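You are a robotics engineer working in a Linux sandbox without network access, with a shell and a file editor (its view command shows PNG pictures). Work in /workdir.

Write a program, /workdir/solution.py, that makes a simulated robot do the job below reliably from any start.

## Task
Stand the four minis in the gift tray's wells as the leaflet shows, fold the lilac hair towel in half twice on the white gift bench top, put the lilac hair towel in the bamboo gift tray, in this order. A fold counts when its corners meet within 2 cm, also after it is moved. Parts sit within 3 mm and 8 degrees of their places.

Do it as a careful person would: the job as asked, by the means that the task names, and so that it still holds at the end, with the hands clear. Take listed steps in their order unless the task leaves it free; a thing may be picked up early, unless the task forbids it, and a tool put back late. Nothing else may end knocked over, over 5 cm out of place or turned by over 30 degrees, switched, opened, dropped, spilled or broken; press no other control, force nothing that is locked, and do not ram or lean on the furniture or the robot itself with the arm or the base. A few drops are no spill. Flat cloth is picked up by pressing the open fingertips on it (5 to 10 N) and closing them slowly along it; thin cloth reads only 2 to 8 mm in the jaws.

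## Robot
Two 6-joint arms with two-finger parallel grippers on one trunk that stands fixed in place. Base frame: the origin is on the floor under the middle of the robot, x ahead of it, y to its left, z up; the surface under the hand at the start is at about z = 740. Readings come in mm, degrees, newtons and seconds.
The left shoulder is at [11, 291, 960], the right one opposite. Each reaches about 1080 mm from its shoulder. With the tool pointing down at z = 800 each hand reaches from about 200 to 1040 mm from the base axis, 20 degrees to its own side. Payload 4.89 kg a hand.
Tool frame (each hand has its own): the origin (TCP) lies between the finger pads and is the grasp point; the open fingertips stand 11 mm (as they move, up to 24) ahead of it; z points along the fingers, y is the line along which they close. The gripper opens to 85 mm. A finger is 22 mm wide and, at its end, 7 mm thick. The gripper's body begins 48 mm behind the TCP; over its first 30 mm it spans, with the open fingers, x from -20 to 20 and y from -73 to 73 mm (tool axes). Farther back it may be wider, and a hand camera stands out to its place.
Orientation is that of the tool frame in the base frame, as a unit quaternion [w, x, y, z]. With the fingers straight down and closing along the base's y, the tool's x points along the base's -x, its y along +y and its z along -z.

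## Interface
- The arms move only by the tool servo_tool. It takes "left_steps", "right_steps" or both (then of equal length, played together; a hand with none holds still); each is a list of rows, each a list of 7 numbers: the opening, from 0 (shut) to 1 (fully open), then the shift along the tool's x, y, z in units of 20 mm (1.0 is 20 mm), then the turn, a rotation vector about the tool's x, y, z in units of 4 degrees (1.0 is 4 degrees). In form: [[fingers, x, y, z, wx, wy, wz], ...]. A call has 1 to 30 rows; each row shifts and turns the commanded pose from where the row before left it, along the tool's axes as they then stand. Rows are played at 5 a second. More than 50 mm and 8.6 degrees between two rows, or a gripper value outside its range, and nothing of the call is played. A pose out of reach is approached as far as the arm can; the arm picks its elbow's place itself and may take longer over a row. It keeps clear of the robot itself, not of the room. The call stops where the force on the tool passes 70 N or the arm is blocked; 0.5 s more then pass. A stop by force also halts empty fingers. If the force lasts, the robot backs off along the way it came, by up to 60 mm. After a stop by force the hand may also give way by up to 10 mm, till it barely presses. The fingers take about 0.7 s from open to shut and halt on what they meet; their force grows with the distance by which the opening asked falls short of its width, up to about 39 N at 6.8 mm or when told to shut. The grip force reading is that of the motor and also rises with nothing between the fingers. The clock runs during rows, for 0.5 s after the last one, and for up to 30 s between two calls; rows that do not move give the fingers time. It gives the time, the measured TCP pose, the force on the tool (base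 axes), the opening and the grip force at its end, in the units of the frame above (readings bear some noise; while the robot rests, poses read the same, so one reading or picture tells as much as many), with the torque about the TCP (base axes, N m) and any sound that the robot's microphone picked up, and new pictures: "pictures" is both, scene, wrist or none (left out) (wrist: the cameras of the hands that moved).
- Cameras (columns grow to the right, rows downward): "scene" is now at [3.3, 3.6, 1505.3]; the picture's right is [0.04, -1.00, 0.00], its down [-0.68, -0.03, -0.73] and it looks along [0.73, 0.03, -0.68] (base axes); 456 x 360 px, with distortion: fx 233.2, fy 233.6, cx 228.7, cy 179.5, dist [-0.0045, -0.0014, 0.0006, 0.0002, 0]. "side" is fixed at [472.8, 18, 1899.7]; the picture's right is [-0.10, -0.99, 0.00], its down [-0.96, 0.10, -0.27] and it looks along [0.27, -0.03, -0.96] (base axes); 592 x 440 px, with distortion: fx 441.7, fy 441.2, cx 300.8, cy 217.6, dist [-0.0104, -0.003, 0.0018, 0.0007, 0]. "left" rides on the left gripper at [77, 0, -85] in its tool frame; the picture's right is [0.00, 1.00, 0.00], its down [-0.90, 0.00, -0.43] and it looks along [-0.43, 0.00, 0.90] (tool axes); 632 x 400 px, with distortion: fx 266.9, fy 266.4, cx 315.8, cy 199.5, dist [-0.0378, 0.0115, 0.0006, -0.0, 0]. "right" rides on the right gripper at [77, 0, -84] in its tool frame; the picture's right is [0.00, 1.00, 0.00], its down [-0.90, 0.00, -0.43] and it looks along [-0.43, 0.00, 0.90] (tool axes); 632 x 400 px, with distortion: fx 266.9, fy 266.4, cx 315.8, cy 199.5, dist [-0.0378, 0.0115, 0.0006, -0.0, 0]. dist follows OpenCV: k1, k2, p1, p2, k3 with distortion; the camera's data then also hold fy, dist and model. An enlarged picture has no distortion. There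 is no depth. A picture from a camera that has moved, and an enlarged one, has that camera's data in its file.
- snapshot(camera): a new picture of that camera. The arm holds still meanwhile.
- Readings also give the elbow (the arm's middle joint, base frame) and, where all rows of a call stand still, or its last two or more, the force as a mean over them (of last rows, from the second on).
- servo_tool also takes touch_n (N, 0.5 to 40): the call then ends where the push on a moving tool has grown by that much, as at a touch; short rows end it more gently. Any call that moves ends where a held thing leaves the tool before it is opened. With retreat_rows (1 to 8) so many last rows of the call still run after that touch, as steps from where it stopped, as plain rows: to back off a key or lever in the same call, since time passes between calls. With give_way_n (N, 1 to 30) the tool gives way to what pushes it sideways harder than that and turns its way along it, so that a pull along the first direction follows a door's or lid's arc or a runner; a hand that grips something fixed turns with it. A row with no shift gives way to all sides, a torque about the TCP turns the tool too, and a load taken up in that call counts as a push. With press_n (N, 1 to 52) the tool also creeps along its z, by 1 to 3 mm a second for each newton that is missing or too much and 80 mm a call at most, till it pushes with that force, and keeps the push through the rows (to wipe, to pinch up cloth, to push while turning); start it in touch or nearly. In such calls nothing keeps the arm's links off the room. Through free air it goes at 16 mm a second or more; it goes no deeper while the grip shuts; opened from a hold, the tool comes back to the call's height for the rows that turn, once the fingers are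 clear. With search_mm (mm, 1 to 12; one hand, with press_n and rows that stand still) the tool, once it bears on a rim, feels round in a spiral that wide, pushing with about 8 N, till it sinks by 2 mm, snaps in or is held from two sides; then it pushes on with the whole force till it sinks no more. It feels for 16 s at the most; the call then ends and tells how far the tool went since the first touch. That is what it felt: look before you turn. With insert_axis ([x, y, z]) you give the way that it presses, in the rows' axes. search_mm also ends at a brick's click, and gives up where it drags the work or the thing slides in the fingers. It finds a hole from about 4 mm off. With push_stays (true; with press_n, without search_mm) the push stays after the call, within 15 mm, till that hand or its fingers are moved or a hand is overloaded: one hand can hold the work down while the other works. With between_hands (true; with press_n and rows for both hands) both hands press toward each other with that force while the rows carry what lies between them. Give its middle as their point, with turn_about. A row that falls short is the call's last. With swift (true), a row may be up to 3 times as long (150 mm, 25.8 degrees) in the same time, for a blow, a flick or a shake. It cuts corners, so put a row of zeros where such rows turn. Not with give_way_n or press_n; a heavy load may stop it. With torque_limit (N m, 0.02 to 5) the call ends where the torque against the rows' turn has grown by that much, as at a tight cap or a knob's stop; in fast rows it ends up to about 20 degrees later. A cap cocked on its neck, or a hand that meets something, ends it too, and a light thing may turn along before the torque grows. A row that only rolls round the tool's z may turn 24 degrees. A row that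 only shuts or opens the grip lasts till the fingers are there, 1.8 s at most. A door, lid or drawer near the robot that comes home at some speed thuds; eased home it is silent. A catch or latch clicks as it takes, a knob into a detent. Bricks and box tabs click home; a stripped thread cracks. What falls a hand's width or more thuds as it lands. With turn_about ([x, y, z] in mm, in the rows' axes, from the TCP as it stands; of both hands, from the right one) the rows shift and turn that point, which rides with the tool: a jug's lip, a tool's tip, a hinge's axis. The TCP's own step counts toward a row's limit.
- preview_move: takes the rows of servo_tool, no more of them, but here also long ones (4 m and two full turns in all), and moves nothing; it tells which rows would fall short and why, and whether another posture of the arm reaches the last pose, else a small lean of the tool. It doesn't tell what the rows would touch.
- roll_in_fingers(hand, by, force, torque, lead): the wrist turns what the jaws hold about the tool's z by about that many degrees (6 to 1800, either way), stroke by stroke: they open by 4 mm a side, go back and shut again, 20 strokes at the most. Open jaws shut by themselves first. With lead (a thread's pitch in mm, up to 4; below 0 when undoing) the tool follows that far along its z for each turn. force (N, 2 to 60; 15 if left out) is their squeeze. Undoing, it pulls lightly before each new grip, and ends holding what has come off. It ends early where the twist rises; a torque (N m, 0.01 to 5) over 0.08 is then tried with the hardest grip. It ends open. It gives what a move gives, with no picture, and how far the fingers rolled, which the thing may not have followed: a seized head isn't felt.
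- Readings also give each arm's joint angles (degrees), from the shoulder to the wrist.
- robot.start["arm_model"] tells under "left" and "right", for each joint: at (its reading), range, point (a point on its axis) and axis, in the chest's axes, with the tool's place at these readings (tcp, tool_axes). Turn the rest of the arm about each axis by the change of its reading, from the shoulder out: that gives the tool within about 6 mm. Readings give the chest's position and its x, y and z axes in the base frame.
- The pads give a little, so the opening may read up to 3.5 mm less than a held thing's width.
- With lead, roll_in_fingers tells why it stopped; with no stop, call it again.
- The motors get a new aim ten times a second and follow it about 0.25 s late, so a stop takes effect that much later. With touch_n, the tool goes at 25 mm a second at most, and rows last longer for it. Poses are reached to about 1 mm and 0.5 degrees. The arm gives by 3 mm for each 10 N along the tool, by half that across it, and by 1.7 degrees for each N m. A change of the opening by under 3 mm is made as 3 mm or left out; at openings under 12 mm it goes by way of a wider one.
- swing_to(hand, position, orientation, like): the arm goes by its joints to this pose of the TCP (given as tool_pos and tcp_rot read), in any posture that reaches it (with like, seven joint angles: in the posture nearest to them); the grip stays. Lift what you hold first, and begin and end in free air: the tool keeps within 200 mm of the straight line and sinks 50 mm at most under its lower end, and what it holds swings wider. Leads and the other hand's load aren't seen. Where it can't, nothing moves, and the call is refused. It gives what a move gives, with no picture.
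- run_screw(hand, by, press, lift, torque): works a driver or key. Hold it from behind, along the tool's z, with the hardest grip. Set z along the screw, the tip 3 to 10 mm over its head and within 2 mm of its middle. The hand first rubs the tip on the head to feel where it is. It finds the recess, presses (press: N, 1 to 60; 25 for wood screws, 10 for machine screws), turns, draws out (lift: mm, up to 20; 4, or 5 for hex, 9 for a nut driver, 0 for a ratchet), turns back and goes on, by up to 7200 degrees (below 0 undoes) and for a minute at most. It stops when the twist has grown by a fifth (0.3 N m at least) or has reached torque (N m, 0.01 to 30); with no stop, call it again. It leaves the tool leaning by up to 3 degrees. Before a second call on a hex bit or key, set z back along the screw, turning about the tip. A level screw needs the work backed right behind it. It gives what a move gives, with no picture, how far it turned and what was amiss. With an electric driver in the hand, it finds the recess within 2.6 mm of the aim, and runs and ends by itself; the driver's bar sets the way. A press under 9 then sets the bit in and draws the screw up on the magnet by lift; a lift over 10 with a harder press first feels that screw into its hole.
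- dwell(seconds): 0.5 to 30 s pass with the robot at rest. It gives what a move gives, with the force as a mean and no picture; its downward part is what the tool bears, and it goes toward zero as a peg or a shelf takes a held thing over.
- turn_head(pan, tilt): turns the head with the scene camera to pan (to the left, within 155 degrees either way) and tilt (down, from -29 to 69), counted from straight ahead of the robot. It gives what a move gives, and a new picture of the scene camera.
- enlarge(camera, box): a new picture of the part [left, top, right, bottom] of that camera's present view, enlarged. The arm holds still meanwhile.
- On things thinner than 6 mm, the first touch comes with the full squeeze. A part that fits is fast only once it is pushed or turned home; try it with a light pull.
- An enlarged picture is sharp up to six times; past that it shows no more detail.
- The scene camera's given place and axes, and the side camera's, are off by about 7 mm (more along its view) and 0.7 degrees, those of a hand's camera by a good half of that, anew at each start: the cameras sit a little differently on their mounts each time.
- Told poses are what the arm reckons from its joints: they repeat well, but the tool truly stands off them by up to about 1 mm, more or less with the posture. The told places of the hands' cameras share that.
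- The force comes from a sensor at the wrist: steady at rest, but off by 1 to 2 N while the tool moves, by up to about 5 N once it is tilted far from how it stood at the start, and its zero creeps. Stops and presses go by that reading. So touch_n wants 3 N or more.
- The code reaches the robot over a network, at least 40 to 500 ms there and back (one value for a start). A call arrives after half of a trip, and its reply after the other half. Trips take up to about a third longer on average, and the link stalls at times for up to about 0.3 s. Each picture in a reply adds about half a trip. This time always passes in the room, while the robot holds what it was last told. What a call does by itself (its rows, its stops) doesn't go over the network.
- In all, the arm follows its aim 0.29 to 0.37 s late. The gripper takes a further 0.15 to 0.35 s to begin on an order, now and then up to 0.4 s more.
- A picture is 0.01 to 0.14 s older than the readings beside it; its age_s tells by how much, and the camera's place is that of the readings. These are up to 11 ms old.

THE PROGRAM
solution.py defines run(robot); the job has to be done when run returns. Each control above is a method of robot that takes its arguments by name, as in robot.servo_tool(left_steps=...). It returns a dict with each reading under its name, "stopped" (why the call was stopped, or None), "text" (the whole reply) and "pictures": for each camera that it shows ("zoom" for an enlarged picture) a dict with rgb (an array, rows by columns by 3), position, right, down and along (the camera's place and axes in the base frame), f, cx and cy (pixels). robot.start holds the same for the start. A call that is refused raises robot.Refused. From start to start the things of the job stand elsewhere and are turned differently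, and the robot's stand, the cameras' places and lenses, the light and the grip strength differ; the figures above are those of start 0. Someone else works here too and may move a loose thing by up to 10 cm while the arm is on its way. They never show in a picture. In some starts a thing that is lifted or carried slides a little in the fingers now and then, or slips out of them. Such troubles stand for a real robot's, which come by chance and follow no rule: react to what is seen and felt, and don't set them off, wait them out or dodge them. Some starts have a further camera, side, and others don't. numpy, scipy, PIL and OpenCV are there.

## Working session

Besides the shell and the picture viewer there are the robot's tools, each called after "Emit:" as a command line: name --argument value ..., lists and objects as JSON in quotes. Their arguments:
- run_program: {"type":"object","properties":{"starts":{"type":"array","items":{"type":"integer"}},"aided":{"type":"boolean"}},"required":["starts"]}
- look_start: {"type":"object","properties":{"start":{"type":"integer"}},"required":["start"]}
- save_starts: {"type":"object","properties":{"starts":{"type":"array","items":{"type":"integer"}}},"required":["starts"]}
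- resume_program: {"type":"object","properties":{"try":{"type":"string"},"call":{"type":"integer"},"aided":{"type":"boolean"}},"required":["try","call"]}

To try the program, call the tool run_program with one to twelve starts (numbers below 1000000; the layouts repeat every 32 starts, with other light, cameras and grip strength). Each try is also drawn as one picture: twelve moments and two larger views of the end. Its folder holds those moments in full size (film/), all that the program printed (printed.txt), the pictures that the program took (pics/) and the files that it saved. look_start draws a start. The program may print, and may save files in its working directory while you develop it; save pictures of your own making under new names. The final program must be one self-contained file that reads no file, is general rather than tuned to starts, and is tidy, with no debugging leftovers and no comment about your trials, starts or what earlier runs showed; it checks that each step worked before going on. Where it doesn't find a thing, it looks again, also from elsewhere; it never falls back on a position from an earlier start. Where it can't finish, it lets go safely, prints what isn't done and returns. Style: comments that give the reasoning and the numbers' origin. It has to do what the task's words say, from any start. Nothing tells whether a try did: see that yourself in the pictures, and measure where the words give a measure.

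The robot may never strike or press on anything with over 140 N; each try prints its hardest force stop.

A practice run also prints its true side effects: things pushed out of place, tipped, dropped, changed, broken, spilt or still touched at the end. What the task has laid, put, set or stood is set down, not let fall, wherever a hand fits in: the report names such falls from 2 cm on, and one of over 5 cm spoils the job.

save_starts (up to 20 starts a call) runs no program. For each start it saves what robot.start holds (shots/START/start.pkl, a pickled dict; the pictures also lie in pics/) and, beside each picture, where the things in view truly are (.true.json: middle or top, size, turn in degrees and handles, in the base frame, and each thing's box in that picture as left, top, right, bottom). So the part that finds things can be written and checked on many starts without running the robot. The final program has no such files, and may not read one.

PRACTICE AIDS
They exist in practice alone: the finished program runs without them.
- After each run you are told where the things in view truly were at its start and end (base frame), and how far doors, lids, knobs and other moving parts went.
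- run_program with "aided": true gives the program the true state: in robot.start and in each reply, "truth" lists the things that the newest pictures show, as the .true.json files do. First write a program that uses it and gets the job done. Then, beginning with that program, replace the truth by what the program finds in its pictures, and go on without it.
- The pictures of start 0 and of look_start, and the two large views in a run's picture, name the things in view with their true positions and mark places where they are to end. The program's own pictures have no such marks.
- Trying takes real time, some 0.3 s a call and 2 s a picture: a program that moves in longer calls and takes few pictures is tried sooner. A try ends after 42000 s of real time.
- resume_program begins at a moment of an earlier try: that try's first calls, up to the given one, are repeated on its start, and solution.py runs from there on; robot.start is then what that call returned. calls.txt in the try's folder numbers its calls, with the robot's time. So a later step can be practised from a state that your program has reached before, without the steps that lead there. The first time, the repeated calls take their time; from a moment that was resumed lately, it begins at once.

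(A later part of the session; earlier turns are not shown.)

```bash
cd /workdir; cat src/a_geometry.py src/b_arms.py src/c_camera.py
```

```text
"""Packs the gift set: four minis into the tray's wells, then the towel, folded twice, into the tray.

Lengths are millimetres and angles degrees, in the base frame unless a comment says otherwise.
"""
from collections import namedtuple
from copy import copy
from functools import cached_property, partial

import cv2
import numpy as np
from scipy.spatial.transform import Rotation

# ---------------------------------------------------------------------------------------------
# Geometry
# ---------------------------------------------------------------------------------------------

X, Y, UP = np.eye(3)
LEVEL = X + Y                      # multiplying by it drops the height
BENCH_Z = 740.0                    # the work surface, from the robot's description


class Trouble(Exception):
    """A step did not turn out as planned; the text says what was seen or felt."""


def unit(v):
    return v / np.maximum(np.linalg.norm(v, axis=-1, keepdims=True), 1e-9)


def heading(v):
    return np.degrees(np.arctan2(v[1], v[0]))


def wrap(angle, period=360.0):
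    return (angle + period / 2) % period - period / 2


def cos(angle):
    return np.cos(np.radians(angle))


def sin(angle):
    return np.sin(np.radians(angle))


def toward(angle):
    """Level unit vector(s) with that heading."""
    return np.stack([cos(angle), sin(angle), 0.0 * np.asarray(angle)], axis=-1)


def rotation(vector):
    return Rotation.from_rotvec(np.radians(vector)).as_matrix()


def spin(angle):
    return rotation(UP * angle)


def at_height(point, z):
    return np.array([point[0], point[1], z], float)


def apart(a, b):
    """Level distance between two points."""
    return float(np.hypot(a[0] - b[0], a[1] - b[1]))


# ---------------------------------------------------------------------------------------------
# Arms
# ---------------------------------------------------------------------------------------------

HANDS = ("left", "right")
SIDE = {"left": 1, "right": -1}
OPEN = 85.0
FINGERS_DOWN = np.diag([-1.0, 1.0, -1.0])

# From the robot's arm model: where each arm turns, its sideways and wrist offsets, and the tool's length.
SHOULDER = {hand: np.array([60.0, 420.0 * SIDE[hand], 960.0]) for hand in HANDS}
ARM_OFFSET, WRIST_OFFSET, TOOL_LENGTH = 134.0, 100.0, 242.0
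STRETCH_LIMIT = 800.0              # the two long links make 817; this leaves the elbow a little bent
ROLL_LIMIT = 165.0                 # the last joint ends at 175

# Rest places that leave the head camera a free view of the bench.
REST = {"left": np.array([480.0, 560.0, 980.0]), "right": np.array([440.0, -620.0, 1000.0])}

# A tool pose with the opening to ask for; None keeps what is there.
Aim = namedtuple("Aim", "point axes opening", defaults=(None, None))


def pointing(yaw, lean=0.0, lean_heading=0.0):
    """Tool axes: fingers down, turned by `yaw`, then swung by `lean` to point toward `lean_heading`."""
    return rotation(toward(lean_heading - 90) * lean) @ spin(yaw) @ FINGERS_DOWN


def tip_ahead(opening):
    """How far the fingertips stand ahead of the TCP: 24 shut, 22 half open, 11 open."""
    return 24 - 13 * (opening / OPEN) ** 2.5


def arm_heading(hand, point, axes):
    wrist = point - TOOL_LENGTH * axes[:, 2] - SHOULDER[hand]
    return heading(wrist) + SIDE[hand] * np.degrees(np.arcsin(min(1, ARM_OFFSET / np.hypot(*wrist[:2]))))


def lean_and_yaw(hand, point, axes):
    """The tool's lean (a level rotation vector) and its yaw, counted within the wrist's own range.

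    Moves interpolate these three numbers, so they never turn through the wrist's end stop.
    """
    hinge = np.cross(-UP, axes[:, 2])
    lean = unit(hinge) * np.degrees(np.arctan2(np.linalg.norm(hinge), -axes[2, 2]))
    yaw = heading((rotation(-lean) @ axes @ FINGERS_DOWN)[:, 0])
    ahead = arm_heading(hand, point, axes)
    return at_height(lean, ahead + wrap(yaw - ahead))


def stretch(hand, point, axes):
    """The distance that the arm's two long links have to span for this tool pose."""
    ahead = toward(arm_heading(hand, point, axes))
    link = unit(np.cross(axes[:, 2], np.cross(UP, ahead)))
    end = point - TOOL_LENGTH * axes[:, 2] - WRIST_OFFSET * link - SHOULDER[hand]
    return np.hypot(end @ ahead, end[2])


def reachable(hand, point, axes):
    roll = lean_and_yaw(hand, point, axes)[2] - arm_heading(hand, point, axes)
    return stretch(hand, point, axes) < STRETCH_LIMIT and abs(roll) < ROLL_LIMIT


def within_reach(hand, point, axes):
    """These tool axes, leaned away from the shoulder as far as it takes to reach the point."""
    hinge = toward(heading(point - SHOULDER[hand]) - 90)
    for lean in range(60):
        leaned = rotation(hinge * lean) @ axes
        if stretch(hand, point, leaned) < STRETCH_LIMIT - 10:
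            break
    return leaned


def finger_sections(opening):
    """A finger from its tip back, as (z, half width in x, inner y, outer y) in tool axes.

    The ends are from the robot's description, the steps between from the hand camera's picture.
    """
    tip, gap = tip_ahead(opening), opening / 2
    return np.array([[tip, 11, gap, gap + 8], [tip - 12, 12, gap, gap + 15], [tip - 38, 13, gap, gap + 19],
                     [tip - 50, 20, gap, gap + 34], [-48, 20, gap, 52 + gap / 2], [-78, 20, 0, 73]])


class Arms:
    """Moves the hands along straight lines between aims and keeps the newest readings."""

    def __init__(self, robot):
        self.robot = robot
        self.readings = dict(robot.start)
        self.opening = {hand: min(OPEN, self.width(hand)) for hand in HANDS}

    def call(self, control, **arguments):
        try:
            reply = getattr(self.robot, control)(**arguments)
        except self.robot.Refused as refusal:
            raise Trouble(f"{control} was refused: {refusal}") from refusal
        self.readings.update(reply)
        return reply

    def point(self, hand):
        return np.array(self.readings[hand + "_tool_pos"], float)

    def axes(self, hand):
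        return Rotation.from_quat(np.roll(self.readings[hand + "_tcp_rot"], -1)).as_matrix()

    def width(self, hand):
        return self.readings[hand + "_width"]

    def move(self, ways, step=45.0, turn=8.0, **options):
        """Takes each hand through its list of aims, all in step, by `step` and `turn` a row at most.

        Returns whether a touch (`touch_n`) ended the move; any other stop raises Trouble.
        """
        paths = {hand: [Aim(self.point(hand), self.axes(hand), self.opening[hand])] for hand in ways}
        for aims in zip(*ways.values()):
            legs = {}
            for hand, aim in zip(ways, aims):
                last = paths[hand][-1]
                axes = last.axes if aim.axes is None else aim.axes
                begin = np.r_[last.point, lean_and_yaw(hand, last.point, last.axes)]
                change = np.r_[aim.point, lean_and_yaw(hand, aim.point, axes)] - begin
                legs[hand] = begin, change, last.opening if aim.opening is None else aim.opening
            count = 1 + int(max(max(np.linalg.norm(change[:3]) / step, np.linalg.norm(change[3:]) / turn)
                                for _, change, _ in legs.values()))
            for hand, (begin, change, opening) in legs.items():
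                for pose in begin + change * np.linspace(0, 1, count + 1)[1:, None]:
                    axes = rotation(pose[3:] * LEVEL) @ pointing(pose[5])
                    paths[hand].append(Aim(pose[:3], axes, opening))
        for first in range(1, len(next(iter(paths.values()))), 30):     # a call takes 30 rows
            if self.play({hand: path[first:first + 30] for hand, path in paths.items()}, options):
                return True
        return False

    def play(self, paths, options):
        steps = {}
        for hand, path in paths.items():
            point, axes = self.point(hand), self.axes(hand)
            rows = steps[hand + "_steps"] = []
            for aim in path:
                turned = np.degrees(Rotation.from_matrix(axes.T @ aim.axes).as_rotvec())
                rows.append(np.r_[aim.opening / OPEN, (aim.point - point) @ axes / 20, turned / 4].tolist())
                point, axes = aim.point, aim.axes
            self.opening[hand] = path[-1].opening
        stopped = self.call("servo_tool", **steps, **options)["stopped"]
        if stopped and "touch_n" in options and "left the tool" not in stopped:
            return True
        if stopped:
            raise Trouble(stopped)
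        for hand, path in paths.items():
            # A row out of reach ends the call without a stop, so the pose itself is checked.
            if np.linalg.norm(self.point(hand) - path[-1].point) > (20 if "press_n" in options else 8):
                debug(self.readings["text"])
                raise Trouble(f"the {hand} hand fell short of {np.round(path[-1].point)}")
        return False

    def grip(self, hands, openings, **options):
        """Plays these openings, one a row, with the hands standing still."""
        rows = [[opening / OPEN, 0, 0, 0, 0, 0, 0] for opening in openings]
        self.opening.update({hand: openings[-1] for hand in hands})
        self.call("servo_tool", **{hand + "_steps": rows for hand in hands}, **options)

    def settle(self, hand, point, axes):
        """One move lands within about a millimetre; repeating it takes out most of the rest."""
        for _ in range(4):
            self.move({hand: [Aim(point, axes)]}, step=15)
            debug("settle", np.round(self.point(hand) - point, 2))
            if apart(self.point(hand), point) < 0.4:
                break

    def rise(self, hand, z):
        """Straight up to that height, leaning where the arm's reach calls for it."""
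        if self.point(hand)[2] < z - 2:
            points = np.linspace(self.point(hand), at_height(self.point(hand), z), 4)[1:]
            self.move({hand: [Aim(p, within_reach(hand, p, self.axes(hand))) for p in points]})

    def rest(self, *hands):
        for hand in hands:
            self.rise(hand, BENCH_Z + 150)
        if any(np.linalg.norm(self.point(hand) - REST[hand]) > 5 for hand in hands):
            self.move({hand: [Aim(REST[hand], pointing(0))] for hand in hands})


# ---------------------------------------------------------------------------------------------
# Pictures
# ---------------------------------------------------------------------------------------------

class View:
    """A picture and the geometry of its camera.

    `mount` corrects the told camera pose: a shift and a rotation vector in the camera's axes.
    `tone` is the picture divided by the bench's colour, which takes out light and colour cast.
    `hidden` marks what the camera's own gripper covers.
    """

    def __init__(self, picture, mount, white=None):
        rgb = picture["rgb"].astype(np.float32)
        self.white = self.find_white(rgb) if white is None else white
        self.tone = rgb / self.white
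        self.size = np.array(rgb.shape[1::-1])
        self.hidden = np.zeros(rgb.shape[:2], np.float32)
        self.mount = mount
        self.told_eye = np.array(picture["position"], float)
        self.told_axes = Rotation.from_matrix(
            np.column_stack([picture[axis] for axis in ("right", "down", "along")])).as_matrix()
        self.focal = np.array([picture["f"], picture.get("fy", picture["f"])])
        self.centre = np.array([picture["cx"], picture["cy"]])
        self.distortion = np.array(picture.get("dist", np.zeros(5)), float)

    @staticmethod
    def find_white(rgb):
        """The bench is the brightest large, nearly colourless thing in sight."""
        pixels = rgb[::3, ::3].reshape(-1, 3) + 1
        pixels = pixels[(np.abs(np.log(pixels[:, ::2] / pixels[:, 1:2])) < 0.25).all(axis=1)]
        return np.median(pixels[pixels[:, 1] >= np.percentile(pixels[:, 1], 70)], axis=0)

    @property
    def eye(self):
        return self.told_eye + self.told_axes @ self.mount[:3]

    @cached_property
    def edge_directions(self):
        """Each pixel's edge normal with its angle doubled, so that it is all one which side is the brighter.

        The length is near 1 on any clear edge and near 0 in the camera's grain.
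        """
        logs = cv2.GaussianBlur(np.log(self.tone + 0.05), (0, 0), 1.0)
        down, right = np.gradient(logs, axis=(0, 1))
        normals = doubled(right, down).sum(axis=2)
        return np.float32(normals / (np.linalg.norm(normals, axis=2, keepdims=True) + 0.04 ** 2))

    def project(self, points, mount=None):
        mount = self.mount if mount is None else mount
        local = ((points - self.told_eye) @ self.told_axes - mount[:3]) @ rotation(mount[3:])
        depth = np.maximum(local[..., 2], 1.0)
        x, y = local[..., 0] / depth, local[..., 1] / depth
        r2 = np.minimum(x * x + y * y, 3.0)     # the lens polynomial holds only inside the picture
        k1, k2, p1, p2, k3 = self.distortion
        gain = 1 + r2 * (k1 + r2 * (k2 + r2 * k3))
        return self.centre + self.focal * np.stack(
            [x * gain + 2 * p1 * x * y + p2 * (r2 + 2 * x * x),
             y * gain + 2 * p2 * x * y + p1 * (r2 + 2 * y * y)], axis=-1)

    def on_plane(self, pixels, z):
        """Where the rays through these pixels meet the level plane at height z."""
        ideal = cv2.undistortPoints(((pixels - self.centre) / self.focal).reshape(-1, 1, 2),
                                    np.eye(3), self.distortion).reshape(-1, 2)
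        rays = np.c_[ideal, np.ones(len(ideal))] @ (self.told_axes @ rotation(self.mount[3:])).T
        return self.eye + rays * ((z - self.eye[2]) / np.minimum(rays[:, 2:], -1e-6))

    def scale(self, point):
        """Pixels to the millimetre at that point."""
        return self.focal[0] / max((point - self.eye) @ self.told_axes[:, 2], 1.0)

    def shows(self, pixels):
        inside = ((pixels > 1) & (pixels < self.size - 2)).all(axis=-1)
        return inside & (sample(self.hidden, pixels) == 0)

    def without(self, bodies):
        """This view with these convex bodies, each given by points, marked as hidden."""
        view = copy(self)
        view.hidden = self.hidden.copy()
        for points in bodies:
            corners = np.clip(self.project(points), -2e4, 2e4).astype(np.int32)
            cv2.fillConvexPoly(view.hidden, cv2.convexHull(corners), 1.0)
        return view


def sample(image, pixels):
    """The image at fractional pixels (any shape ending in 2); zero outside of it."""
    flat = pixels.reshape(-1, 2).astype(np.float32)
    count = len(flat)
    grid = np.vstack([flat, np.zeros((512 - count % 512, 2), np.float32)]).reshape(-1, 512, 2)
    values = cv2.remap(image, grid, None, cv2.INTER_LINEAR)     # OpenCV wants a map with short sides
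    return values.reshape(-1, *image.shape[2:])[:count].reshape(pixels.shape[:-1] + image.shape[2:])


def doubled(x, y):
    return np.stack([x * x - y * y, 2 * x * y], axis=-1)


def ramp(value, zero, one):
    return np.clip((value - zero) / (one - zero), 0, 1)


def tints(tone):
    """Brightness, and the logarithms of red and of blue over green, which shade barely changes."""
    logs = np.log(tone + 0.05)
    return tone.max(axis=-1), logs[..., 0] - logs[..., 1], logs[..., 2] - logs[..., 1]


def is_wood(tone):
    _, red, blue = tints(tone)
    return ramp(red - blue, 0.2, 0.55) * ramp(blue, -0.05, -0.25)


# A model's outline in one view: `pixels(x)` gives its points for the parameters x, `normals` point
# outward, and `inside` tells the inner side by its colour (None: any step in colour will do).
# An `optional` outline may be covered, so it helps a fit but does not count in its support.
Outline = namedtuple("Outline", "view pixels normals inside optional", defaults=(False,))


def find_edges(outline, pixels, reach):
    """The strongest step along each normal within `reach` pixels, and whether it can be used."""
    offsets = np.arange(-reach - 1.5, reach + 1.6, 0.5)
    lines = pixels[:, None] + outline.normals[:, None] * offsets[:, None]
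    tones = sample(outline.view.tone, lines)
    if outline.inside is None:
        steps = np.linalg.norm(tones[:, :-4] - tones[:, 4:], axis=2) / 0.05
    else:
        share = outline.inside(tones)
        steps = (share[:, :-4] - share[:, 4:]) / 0.3
    peak = np.argmax(steps, axis=1)
    inner = np.clip(peak, 1, steps.shape[1] - 2)
    before, top, after = (steps[np.arange(len(peak)), inner + i] for i in (-1, 0, 1))
    shift = offsets[inner + 2] + 0.25 * (before - after) / np.minimum(before - 2 * top + after, -1e-6)
    visible = outline.view.shows(lines).all(axis=1)
    found = visible & (peak == inner) & (top > 1)
    return pixels + outline.normals * np.where(found, shift, 0)[:, None], found, visible


def best_shift(view, points, normals):
    """The level shift, of up to 15, that lays a model's lines along the most edges, and their share on edges."""
    steps = np.arange(-15, 15.1, 1.25)
    shifts = level_grid(steps, steps, 0).reshape(-1, 3)
    shown = view.shows(view.project(points))
    along = sample(view.edge_directions, view.project(points[shown] + shifts[:, None])) * doubled(*normals[shown].T)
    shares = along.sum(axis=(1, 2)) / max(shown.sum(), 20)
    return shifts[shares.argmax()], shares.max()


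def fit(outlines, start, spread, reaches):
    """Moves a model's parameters until its outlines lie on edges in the pictures.

    `outlines(x, reach)` lists them, `spread` is how far each parameter may be expected from
    `start`, and `reaches` are the shrinking search ranges in pixels. Returns the parameters and
    the share of the visible outline that ends within half of the last range from an edge.
    """
    start, stiffness = np.array(start, float), np.array(spread, float) ** -2
    x = start.copy()
    for reach in reaches:
        matches = [(o, *find_edges(o, o.pixels(x), reach)) for o in outlines(x, reach)]

        def misses(params):
            return np.concatenate([((o.pixels(params) - edges) * o.normals).sum(axis=1)[found]
                                   for o, edges, found, _ in matches])

        miss = misses(x)
        slopes = np.stack([(misses(x + 1e-3 * e) - miss) / 1e-3 for e in np.eye(len(x))], axis=1)
        for scale in np.geomspace(reach, max(reach / 8, 0.3), 6):
            weights = 1 / (1 + (miss / scale) ** 2)     # Cauchy weights let stray edges go
            x = x - np.linalg.solve(slopes.T @ (slopes * weights[:, None]) + np.diag(stiffness),
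                                    slopes.T @ (weights * miss) + stiffness * (x - start))
            miss = misses(x)
    counted = np.concatenate([np.full(found.sum(), not o.optional) for o, _, found, _ in matches])
    in_sight = sum(int(visible.sum()) for o, _, _, visible in matches if not o.optional)
    return x, float((np.abs(miss[counted]) < reaches[-1] / 2).sum()) / max(in_sight, 20)


class Eyes:
    """Takes pictures with the head camera ("scene") and the hand cameras."""

    def __init__(self, arms):
        self.arms = arms
        self.mounts = {camera: np.zeros(6) for camera in ("scene", *HANDS)}
        self.newest = {}

    def view(self, camera, picture):
        white = self.newest[camera].white if camera in self.newest else None
        view = View(picture, self.mounts[camera], white)
        if camera in HANDS:
            point, axes = self.arms.point(camera), self.arms.axes(camera)
            sections = finger_sections(self.arms.width(camera)) + [2, 2, -2, 2]     # a margin all round
            links = [[(x, side * y, z) for z, half, *ys in pair for x in (-half, half) for y in ys]
                     for pair in zip(sections, sections[1:]) for side in (-1, 1)]
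            view = view.without(point + np.array(links) @ axes.T)
        return view

    def look(self, camera):
        picture = self.arms.call("snapshot", camera=camera)["pictures"][camera]
        self.newest[camera] = self.view(camera, picture)
        return self.newest[camera]

    def look_around(self):
        """Head camera views: as the head stands, then turned ahead and to either side."""
        yield self.look("scene")
        for pan in (0, -30, 30):
            self.arms.call("turn_head", pan=pan, tilt=42)
            yield self.look("scene")

    def look_down(self, point, yaw, lean=0.0):
        """The right hand camera's view with the open hand at that point. The camera looks toward `yaw`."""
        self.arms.move({"right": [Aim(point, within_reach("right", point, pointing(yaw, lean, yaw)), OPEN)]})
        return self.look("right")

    def close_up(self, camera, points):
        """A new, enlarged picture that holds these points; the camera stands as at its last look."""
        whole = self.newest[camera]
        pixels = whole.project(points)
        low, high = pixels.min(axis=0), pixels.max(axis=0)
        half = whole.size * np.clip(((high - low) / whole.size).max(), 1 / 6, 1) / 2    # sharp up to six times
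        middle = np.clip((low + high) / 2, half, whole.size - half)
        box = [int(round(edge)) for edge in (*(middle - half), *(middle + half))]
        return self.view(camera, self.arms.call("enlarge", camera=camera, box=box)["pictures"]["zoom"])


def box_around(centre, half):
    return centre + np.array([(x, y, z) for x in (-1, 1) for y in (-1, 1) for z in (-1, 1)]) * half


def level_grid(xs, ys, z):
    """Points at height z, with x along the first index and y along the second."""
    return np.stack(np.meshgrid(xs, ys, [z], indexing="ij"), axis=-1)[:, :, 0].astype(float)
```

```bash
cd /workdir; cat src/d_tray.py src/e_minis_seen.py
```

```text
# ---------------------------------------------------------------------------------------------
# Finding the tray and the bench's edge
# ---------------------------------------------------------------------------------------------

class Tray:
    """The tray's pose. In its own axes the row of wells runs along y on the +x side.

    The sizes are measured in hand camera pictures; heights count from the bench.
    """

    HALF, INNER, RIM, FLOOR, BLOCK = 135.0, 129.3, 32.0, 6.0, 24.0
    WELL_X, WELL_DEPTH = 98.2, BLOCK - FLOOR
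    WELLS = ((93.2, 17.7), (32.1, 17.7), (-26.0, 13.7), (-88.1, 24.7))      # y and radius
    BAY_X, BAY_HALF = -31.5, (96.5, 128.0)                                  # the towel's compartment

    def __init__(self, x, y, yaw):
        self.pose = np.array([x, y, yaw])
        self.centre, self.yaw, self.axes = np.array([x, y, BENCH_Z]), yaw, spin(yaw)

    def world(self, points):
        return np.asarray(points) @ self.axes.T + self.centre

    def local(self, points):
        return (points - self.centre) @ self.axes

    def well(self, index):
        """The middle of that well's floor."""
        return self.world([self.WELL_X, self.WELLS[index][0], self.FLOOR])

    def corners(self, margin=0.0):
        return self.world(box_around(UP * self.RIM / 2, [self.HALF + margin, self.HALF + margin, self.RIM / 2]))

    def at_well(self, points):
        """Whether these points are over a well, or too near to one for a mini to stand beside it."""
        x, y, _ = self.local(points).T
        return np.any([np.hypot(x - self.WELL_X, y - middle) < radius + 8 for middle, radius in self.WELLS], axis=0)

    def depth_in_bay(self, points):
        """How far inside the compartment's walls these points lie; negative outside."""
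        return (self.BAY_HALF - np.abs(self.local(points)[:, :2] - [self.BAY_X, 0])).min(axis=1)

    def ground(self, points):
        """These points, set down on the bench or on the part of the tray that is under them."""
        local = self.local(points)
        on_block = (local[:, 0] > self.BAY_X + self.BAY_HALF[0]) & ~self.at_well(points)
        heights = (np.abs(local[:, :2]).max(axis=1) < self.HALF) * np.where(on_block, self.BLOCK, self.FLOOR)
        return points * LEVEL + UP * (BENCH_Z + heights[:, None])

    def rim(self, half):
        """Points and directions, in tray axes, along the wall's top, that far from the middle."""
        out, ahead = (np.repeat(toward(np.arange(0, 360, 90.0) + turn), 32, axis=0) for turn in (0, 90))
        along = np.tile(np.linspace(-0.93, 0.93, 32), 4)[:, None]
        return half * (out + along * ahead) + UP * self.RIM, ahead

    def silhouette(self, eye):
        """The same for the outline seen from the eye, which runs along the foot of the walls that face it."""
        points, ahead = self.rim(self.HALF)
        points[np.cross(ahead, UP) @ self.local(eye) > self.HALF, 2] = 0
        return points, ahead

    def well_rims(self, margin=0.0):
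        """Points and directions, in tray axes, round the wells' mouths."""
        angles = np.arange(0, 360, 9.0)
        points = [toward(angles) * (radius + margin) + [self.WELL_X, y, self.BLOCK] for y, radius in self.WELLS]
        return np.vstack(points), np.tile(toward(angles + 90), (len(points), 1))


class Bench:
    """The bench's near edge, as a frame: x counts inward from the edge and y runs along it."""

    def __init__(self, x, yaw):
        self.origin, self.yaw, self.axes = X * x, yaw, spin(yaw)

    def world(self, points):
        return np.asarray(points) @ self.axes.T + self.origin

    def local(self, points):
        return (points - self.origin) @ self.axes


def outward(view, points, directions):
    """Picture normals of a curve that runs anticlockwise as seen from above."""
    along = view.project(points + directions) - view.project(points - directions)
    return unit(along[:, ::-1] * [-1, 1])


def tray_outlines(view, x, reach, mount_of=lambda x: None):
    """The tray's outlines for the pose x[:3].

    Wide searches go by the wood's colour, which has no look-alikes. Narrow ones add the wells and
    take the step in red minus blue, which neither blur nor a shadow on the bench displaces.
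    """
    tray = Tray(*x[:3])
    curves = [(*tray.silhouette(view.eye), is_wood if reach > 3 else lambda tone: tone @ [4, 0, -4])]
    if reach <= 3:
        curves.append((*tray.well_rims(), None))
    for points, directions, inside in curves:
        yield Outline(view, lambda p, points=points: view.project(Tray(*p[:3]).world(points), mount_of(p)),
                      outward(view, tray.world(points), directions @ tray.axes.T), inside, inside is None)


def fit_tray(view, tray, reaches):
    pose, support = fit(partial(tray_outlines, view), tray.pose, [20, 20, 10], reaches)
    return Tray(*pose), support


def spot_tray(view):
    """The wooden square of the tray's size with the least wood around it; its yaw is known only modulo 90."""
    cell, middle = 4.0, np.array([850.0, -100.0, BENCH_Z + Tray.RIM / 2])
    steps = np.arange(-720, 720, cell)
    side = int(2 * Tray.HALF / cell) | 1
    best, found = 0.25 * side ** 2, None
    for yaw in range(0, 90, 3):
        points = level_grid(steps, steps, 0) @ spin(yaw).T + middle
        pixels = view.project(points)
        wood = (2 * is_wood(sample(view.tone, pixels)) - 1) * view.shows(pixels)
        inside, wider = (cv2.boxFilter(wood, -1, (n, n), normalize=False) for n in (side, side + 10))
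        score = 2 * inside - wider
        if score.max() > best:
            best, found = score.max(), Tray(*points.reshape(-1, 3)[score.argmax(), :2], yaw)
    return found


def find_tray(view, known=None):
    """The tray in a sharp picture; None if it is not seen.

    Empty wells are darker than the wood round them, which tells their side. Later, when they are
    filled, the side is the one that agrees with the `known` pose.
    """
    def darkness_of_wells(tray):
        rims = [view.project(tray.world(tray.well_rims(margin)[0])) for margin in (-4, 5)]
        inner, outer = (sample(view.tone, rim)[..., 0] + 0.05 for rim in rims)
        return (np.log(outer / inner) * view.shows(rims[0]) * view.shows(rims[1])).sum()

    rough = spot_tray(view)
    if rough is None:
        return None
    square, support = fit_tray(view, rough, (20, 10, 6))
    turns = [Tray(*square.pose[:2], wrap(square.yaw + quarter)) for quarter in (0, 90, 180, 270)]
    tray = max(turns, key=darkness_of_wells if known is None else lambda tray: cos(tray.yaw - known.yaw))
    return fit_tray(view, tray, (3, 2))[0] if support > 0.6 else None


def spot_bench(view, tray):
    """The bench's near edge in a view from above it: the first long straight step on this side of the tray."""
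    depths, cell = np.arange(350.0, tray.centre[0] - 100, 2.0), 2.0
    widths = view.eye[1] + np.arange(-300, 300, 6.0)
    yaws = np.arange(-10, 10.1, 0.5)
    strength = []
    for yaw in yaws:
        points = level_grid(depths, widths, BENCH_Z)
        points[..., 0] -= np.tan(np.radians(yaw)) * (points[..., 1] - view.eye[1])
        pixels = view.project(points)
        light, red, blue = tints(sample(view.tone, pixels))
        plain = view.shows(pixels) & (np.hypot(red, blue) < 0.2)
        drop = np.clip(np.log((light[2:] + 0.05) / (light[:-2] + 0.05)), -0.15, 0.15) * plain[2:] * plain[:-2]
        strength.append(drop.sum(axis=1) / 0.15)
    strength = np.array(strength)
    profile = strength.max(axis=0)
    if profile.max() < 15:      # 15 samples make 9 cm of clear edge
        return None
    last = np.flatnonzero(profile > max(15, 0.5 * profile.max()))[-1]
    index = max(last - 10, 0) + profile[max(last - 10, 0):last + 1].argmax()
    yaw = yaws[strength[:, index].argmax()]
    return Bench(depths[index] + cell + np.tan(np.radians(yaw)) * view.eye[1], yaw)


def calibrate(hand_views, head_views, tray, bench):
    """Fits the tray, the bench's edge and the mounts of both cameras to all the views at once.

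    Views with the wrist at different turns separate the hand camera's place from the tray's.
    The head camera then has to agree with them. The mounts are corrected in place.
    """
    cameras = [(view, slice(5, 11)) for view in hand_views] + [(view, slice(11, 17)) for view in head_views]
    line = level_grid([0], np.arange(-500, 560, 8.0), BENCH_Z)[0]

    def outlines(x, reach):
        for view, part in cameras:
            yield from tray_outlines(view, x, reach, lambda p, part=part: p[part])
            # From in front, the lower edge of the top looks much like the upper one.
            if reach <= 6 or view.eye[0] > x[3]:
                yield Outline(view, lambda p, v=view, part=part: v.project(Bench(*p[3:5]).world(line), p[part]),
                              outward(view, bench.world(line), -Y), None)

    # The mounts' spreads are the errors that the robot's description gives.
    spread = [30, 30, 10] + [20, 2] + [3, 3, 4, 0.3, 0.3, 0.3] + [5, 5, 9, 0.5, 0.5, 0.5]
    start = np.r_[tray.pose, bench.origin[0], bench.yaw, np.zeros(12)]
    x, support = fit(outlines, start, spread, (30, 14, 6, 3, 2))
    hand_views[0].mount[:], head_views[0].mount[:] = x[5:11], x[11:17]
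    debug("calibrated", np.round(x, 2), support)
    return Tray(*x[:3]), Bench(*x[3:5])


class Site:
    """Keeps track of the tray and the bench's edge."""

    def __init__(self, arms, eyes):
        self.arms, self.eyes = arms, eyes
        self.tray = self.bench = None

    def survey(self):
        """Finds both and calibrates the cameras on them."""
        self.arms.rest(*HANDS)
        head_view = self.overview()
        # The three views are shifted as well as turned; turns alone would not show the camera's roll.
        views = [self.eyes.look_down(self.tray.centre + [x, y, 170], yaw)
                 for x, y, yaw in ((-60, -70, -100), (30, 0, 0), (-60, 70, 100))]
        bench = spot_bench(views[2], self.tray) or spot_bench(views[0], self.tray)
        if bench is None:
            raise Trouble("the bench's edge is not in sight")
        # The towel will be folded to the tray's left, so the edge is measured there too.
        fold_place = bench.world([0, bench.local(self.tray.centre)[1] + 400, BENCH_Z])
        edge_views = [self.eyes.look_down(fold_place + UP * 150, 100)]
        self.arms.rest("right")
        edge_views.append(self.eyes.close_up("scene", box_around(fold_place, [100, 300, 0])))
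        self.tray, self.bench = calibrate(views + edge_views[:1], [head_view, edge_views[1]], self.tray, bench)
        if min(fit_tray(view, self.tray, (3,))[1] for view in (*views, head_view)) < 0.6:
            raise Trouble("the views of the tray do not agree")

    def overview(self):
        """A sharp head camera view of the tray and its surroundings; turns the head if the tray is not in sight."""
        self.arms.rest("right")
        for view in self.eyes.look_around():
            rough = spot_tray(view)
            if rough is not None:
                view = self.eyes.close_up("scene", box_around(rough.centre + [0, -110, 40], [200, 270, 50]))
                tray = find_tray(view, self.tray)
                if tray is not None:
                    self.tray = tray
                    return view
        raise Trouble("the tray is not in sight")

    def track_tray(self, view):
        """Follows the tray in a new view. Returns whether it is in sight near the place where it was."""
        tray = self.tray
        lines = tray.silhouette(view.eye), tray.rim(Tray.HALF), tray.rim(Tray.INNER), tray.well_rims()
        points, directions = (np.vstack(part) for part in zip(*lines))
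        shift, share = best_shift(view, tray.world(points), outward(view, tray.world(points), directions @ tray.axes.T))
        if share > 0.6:
            self.tray, _ = fit_tray(view, Tray(*tray.pose + shift), (3, 3, 2))
        debug("tray", shift, np.round(self.tray.pose, 1), round(share, 2))
        return share > 0.6


# ---------------------------------------------------------------------------------------------
# Finding the minis
# ---------------------------------------------------------------------------------------------

# The colour limits lie between the measured (red, blue) tints: green (-0.15, -0.19), bamboo
# (0.21, -0.36), orange (0.38, -0.50), brown (0.52, -0.50), the caps (0.24, -0.15) and pink
# (0.28, 0.06). Gloss draws each of them toward the bench's (0, 0).

def is_green(tone):
    _, red, blue = tints(tone)
    return ramp(red, -0.02, -0.07) * ramp(blue, -0.04, -0.09)


def is_orange(tone):
    light, red, blue = tints(tone)
    redness = red + 0.45 * blue
    return ramp(redness, 0.08, 0.12) * ramp(redness, 0.26, 0.22) * ramp(blue, -0.16, -0.24) * ramp(light, 0.3, 0.45)


def is_brown(tone):
    light, red, blue = tints(tone)
    return ramp(red + 0.45 * blue, 0.09, 0.13) * ramp(blue, -0.05, -0.12) * ramp(light, 0.7, 0.6)


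def is_pink(tone):
    light, red, blue = tints(tone)
    return ramp(red - np.maximum(blue, -2 * blue), 0.07, 0.12) * ramp(light, 0.35, 0.45)


# Sizes are measured in hand camera pictures, as heights above the foot: where the straight body
# ends, where the cap begins and where the label lies. `hold` is the TCP's height in the grip: the
# pads lie on the straight body while the fingertips stay above the tray's rim.
Mini = namedtuple("Mini", "name well colour radius cap_radius shoulder neck height label hold")

# The leaflet's steps 2 to 5, in order. It shows every label facing the jar's end of the row.
MINIS = (Mini("green shampoo", 0, is_green, 17.0, 12.5, 69, 75, 89, (33, 59), 62),
         Mini("orange conditioner", 1, is_orange, 17.0, 12.5, 69, 75, 89, (33, 59), 62),
         Mini("brown hair oil", 2, is_brown, 13.0, 9.7, 50, 55, 69, (24, 43), 52),
         Mini("pink hair mask", 3, is_pink, 23.9, 23.7, 30, 31, 46, (14, 24), 51))
LABEL_YAW = -90.0                  # in the tray's axes
BEVEL = 1.4                        # of the foot and of the cap's top

# Where a mini's foot is, where its axis points, and how much of it a well hides.
Stance = namedtuple("Stance", "foot axis sunk", defaults=(0.0,))


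def middle_of(mini, stance):
    return stance.foot + stance.axis * mini.height / 2


def is_upright(stance):
    return stance.axis[2] > cos(20)


def girth(axis, angles):
    """Unit vectors around an axis."""
    first = unit(np.cross(Y, axis) if abs(axis[1]) < 0.7 else np.cross(axis, UP))
    return toward(angles) @ np.array([first, np.cross(axis, first), axis])


def solids(mini, stance):
    """Points on the body and on the cap; each of the two is convex."""
    body = ((mini.radius - BEVEL, stance.sunk), (mini.radius, max(BEVEL, stance.sunk)),
            (mini.radius, mini.shoulder), (mini.cap_radius, mini.neck))
    cap = ((mini.cap_radius, mini.neck), (mini.cap_radius, mini.height - BEVEL), (mini.cap_radius - BEVEL, mini.height))
    around = girth(stance.axis, np.arange(0, 360, 5.0))
    return [np.vstack([stance.foot + around * r + stance.axis * z for r, z in rings]) for rings in (body, cap)]


def silhouette(view, points):
    """Points two pixels apart on the outline of a convex solid, with their outward picture normals."""
    pixels = view.project(points).astype(np.float32)
    hull = cv2.convexHull(pixels, returnPoints=False)[:, 0]
    hull = np.r_[hull, hull[0]]
    sides = np.diff(pixels[hull], axis=0)
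    lengths = np.r_[0, np.cumsum(np.linalg.norm(sides, axis=1))]
    count = int(np.clip(lengths[-1] / 2, 8, 300))
    places = np.interp(np.linspace(0, lengths[-1], count, endpoint=False), lengths, np.arange(len(hull)))
    index, part = places.astype(int), places[:, None] % 1
    return points[hull[index]] * (1 - part) + points[hull[index + 1]] * part, unit(sides[index, ::-1] * [1, -1])


def snap_to_edges(view, mini, stance):
    points, normals = (np.vstack(part) for part in zip(*(silhouette(view, solid) for solid in solids(mini, stance))))
    return stance._replace(foot=stance.foot + best_shift(view, points, normals)[0])


def fit_mini(view, mini, stance):
    """Refines a stance on the mini's outline: it may shift on the ground and, if it lies, turn."""
    middle = middle_of(mini, stance)
    cap_in_front = (view.eye - stance.foot) @ stance.axis > mini.neck

    def moved(points, x):
        return (points - middle) @ spin(x[2]).T + middle + x * LEVEL

    def outlines(x, _):
        body, cap = (silhouette(view, moved(solid, x)) for solid in solids(mini, stance))
        # Whichever of the two is nearer to the camera covers part of the other's outline.
        front = view.project((cap if cap_in_front else body)[0]).astype(np.float32)
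        for (points, normals), behind in ((body, cap_in_front), (cap, not cap_in_front)):
            free = np.array([not behind or cv2.pointPolygonTest(front, tuple(pixel), True) < -2
                             for pixel in view.project(points)])
            own = (points[free] - moved(middle, x)) @ spin(x[2]) + middle
            yield Outline(view, lambda p, own=own: view.project(moved(own, p)), normals[free], None)

    x, support = fit(outlines, np.zeros(3), [9, 9, 0.01 if is_upright(stance) else 15], (3, 3, 2))
    return Stance(moved(stance.foot, x), spin(x[2]) @ stance.axis, stance.sunk), support


def colour_share(view, mini, coloured, feet, axis):
    """For each foot, the share of a mini's visible body there that is `coloured`.

    The label's band is left out, and so are the bottles' caps, which mirror the lamps. What is
    seen at a grazing angle mirrors the ground, and counts for little.
    """
    around = girth(axis, np.arange(0, 360, 20.0))
    is_jar = mini.cap_radius > 0.9 * mini.radius
    rings = [(mini.radius, z, around) for z in np.arange(mini.height - 3 if is_jar else mini.shoulder, 0, -5.0)
             if not mini.label[0] - 2 < z < mini.label[1] + 2]
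    if is_jar:
        rings += [(radius, mini.height, axis) for radius in (8, 14, 20)]
    else:
        rings.append((mini.radius - 1.5, mini.shoulder + 2, unit(around + axis)))
    total, weight = np.zeros(len(feet)), np.full(len(feet), 1e-6)
    for radius, z, normals in rings:
        points = feet[:, None] + around * radius + axis * z
        rays = unit(view.eye - points)
        area = np.maximum((rays * normals).sum(axis=2), 0) ** 2 * radius * (is_jar or (rays * around).sum(axis=2) > 0)
        total += (sample(coloured, view.project(points)) * area).sum(axis=1)
        weight += area.sum(axis=1)
    return total / weight


def find_mini(view, mini, places, tray, guesses, lying=False):
    """The mini, on one of these places, near one of the guessed stances or in its well; None if it is not seen.

    Colour proposes a few stances and the outline decides: the true one has most of its outline
    on edges, look-alikes and stances a few millimetres off have about a third.
    """
    coloured = np.float32(mini.colour(view.tone) * (1 - view.hidden))
    near = 2 * int(view.focal[0] / (view.eye[2] - BENCH_Z) * mini.radius) + 3
    middles = tray.ground(places) + UP * (mini.radius if lying else mini.height / 2)
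    middles = middles[sample(cv2.dilate(cv2.blur(coloured, (4, 4)), np.ones((near, near))), view.project(middles)) > 0.7]
    proposals, starts = [], []
    for axis in (toward(np.arange(0, 360, 15.0)) if lying else [UP]) if len(middles) else ():
        feet = middles - axis * mini.height / 2
        proposals += zip(colour_share(view, mini, coloured, feet, axis), (Stance(foot, axis) for foot in feet))
    for _, stance in sorted(proposals, key=lambda proposal: -proposal[0]):
        if len(starts) < 8 and all(apart(stance.foot, other.foot) > 15 for other in starts):
            starts.append(stance._replace(sunk=Tray.WELL_DEPTH * (tray.at_well(stance.foot) and not lying)))
    starts += guesses + [snap_to_edges(view, mini, start) for start in starts + guesses]
    best, found = 0.8, None
    for start in starts + [Stance(tray.well(mini.well), UP, Tray.WELL_DEPTH)]:
        stance, support = fit_mini(view, mini, start)
        share = colour_share(view, mini, coloured, stance.foot[None], stance.axis)[0]
        in_sight = view.shows(view.project(np.vstack(solids(mini, stance)))).mean()
        if in_sight > 0.6 and support > 0.5 and share > 0.1 and support + share / 2 > best:
            best, found = support + share / 2, stance
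            debug("  mini", mini.name, stance.foot, round(support, 2), round(share, 2), level=2)
    return found


def label_votes(view, mini, stance):
    """For each degree round an upright mini, the evidence for label (+) or bare body (-) there."""
    around = toward(np.arange(360.0))
    heights = np.linspace(*mini.label, 14)[:, None, None]
    points = stance.foot + around * mini.radius + stance.axis * heights
    pixels = view.project(points)
    light, red, blue = tints(sample(view.tone, pixels))
    # The label's cream is near (0.04, -0.07); the nearest body tint, the green, is 0.2 away.
    cream = ramp(np.hypot(red - 0.04, blue + 0.07), 0.14, 0.07) * ramp(light, 0.25, 0.35)
    bare = np.maximum(mini.colour(sample(view.tone, pixels)), ramp(red, 0.15, 0.22) * (mini.colour is not is_green))
    # Weigh by the pixels that each patch covers, and leave out the limbs, where the bench blurs in.
    facing = around @ unit((view.eye - stance.foot) * LEVEL)
    area = np.maximum((unit(view.eye - points) * around).sum(axis=2) - 0.12, 0) * ramp(facing, 0.3, 0.5)
    return ((cream - bare) * area * view.shows(pixels)).mean(axis=0) * view.scale(stance.foot) ** 2


def label_heading(votes):
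    """The way that the label faces, and by how much that may be off. A label covers half the girth."""
    half = np.sign(np.round(cos(np.arange(360.0)), 6))
    scores = np.array([votes @ np.roll(half, angle) for angle in range(360)])
    best = int(scores.argmax())
    close = wrap(np.flatnonzero(scores >= scores[best] - 2 * np.abs(votes).max()) - best)
    return wrap(best + (close.max() + close.min()) / 2), (close.max() - close.min()) / 2


def slide_between(before, after, body):
    """By how many pixels a held body, given by its points at the first view, has moved in the second.

    Light and background change on the way, so only the directions of edges are compared.
    """
    reach = 12
    mask = np.zeros_like(before.hidden)
    cv2.fillConvexPoly(mask, cv2.convexHull(before.project(body).astype(np.int32)), 1.0)
    mask = cv2.dilate(mask, np.ones((5, 5))) * (1 - before.hidden)
    pattern = (before.edge_directions * mask[..., None])[reach:-reach, reach:-reach]
    likeness = cv2.matchTemplate(after.edge_directions, pattern, cv2.TM_CCORR) / (pattern ** 2).sum()
    _, best, _, place = cv2.minMaxLoc(likeness)
    debug("slide", np.subtract(place, reach), round(best, 2), round(float(likeness[reach + 5, reach]), 2))
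    return np.hypot(*np.subtract(place, reach)) if best > 0.3 else reach
```

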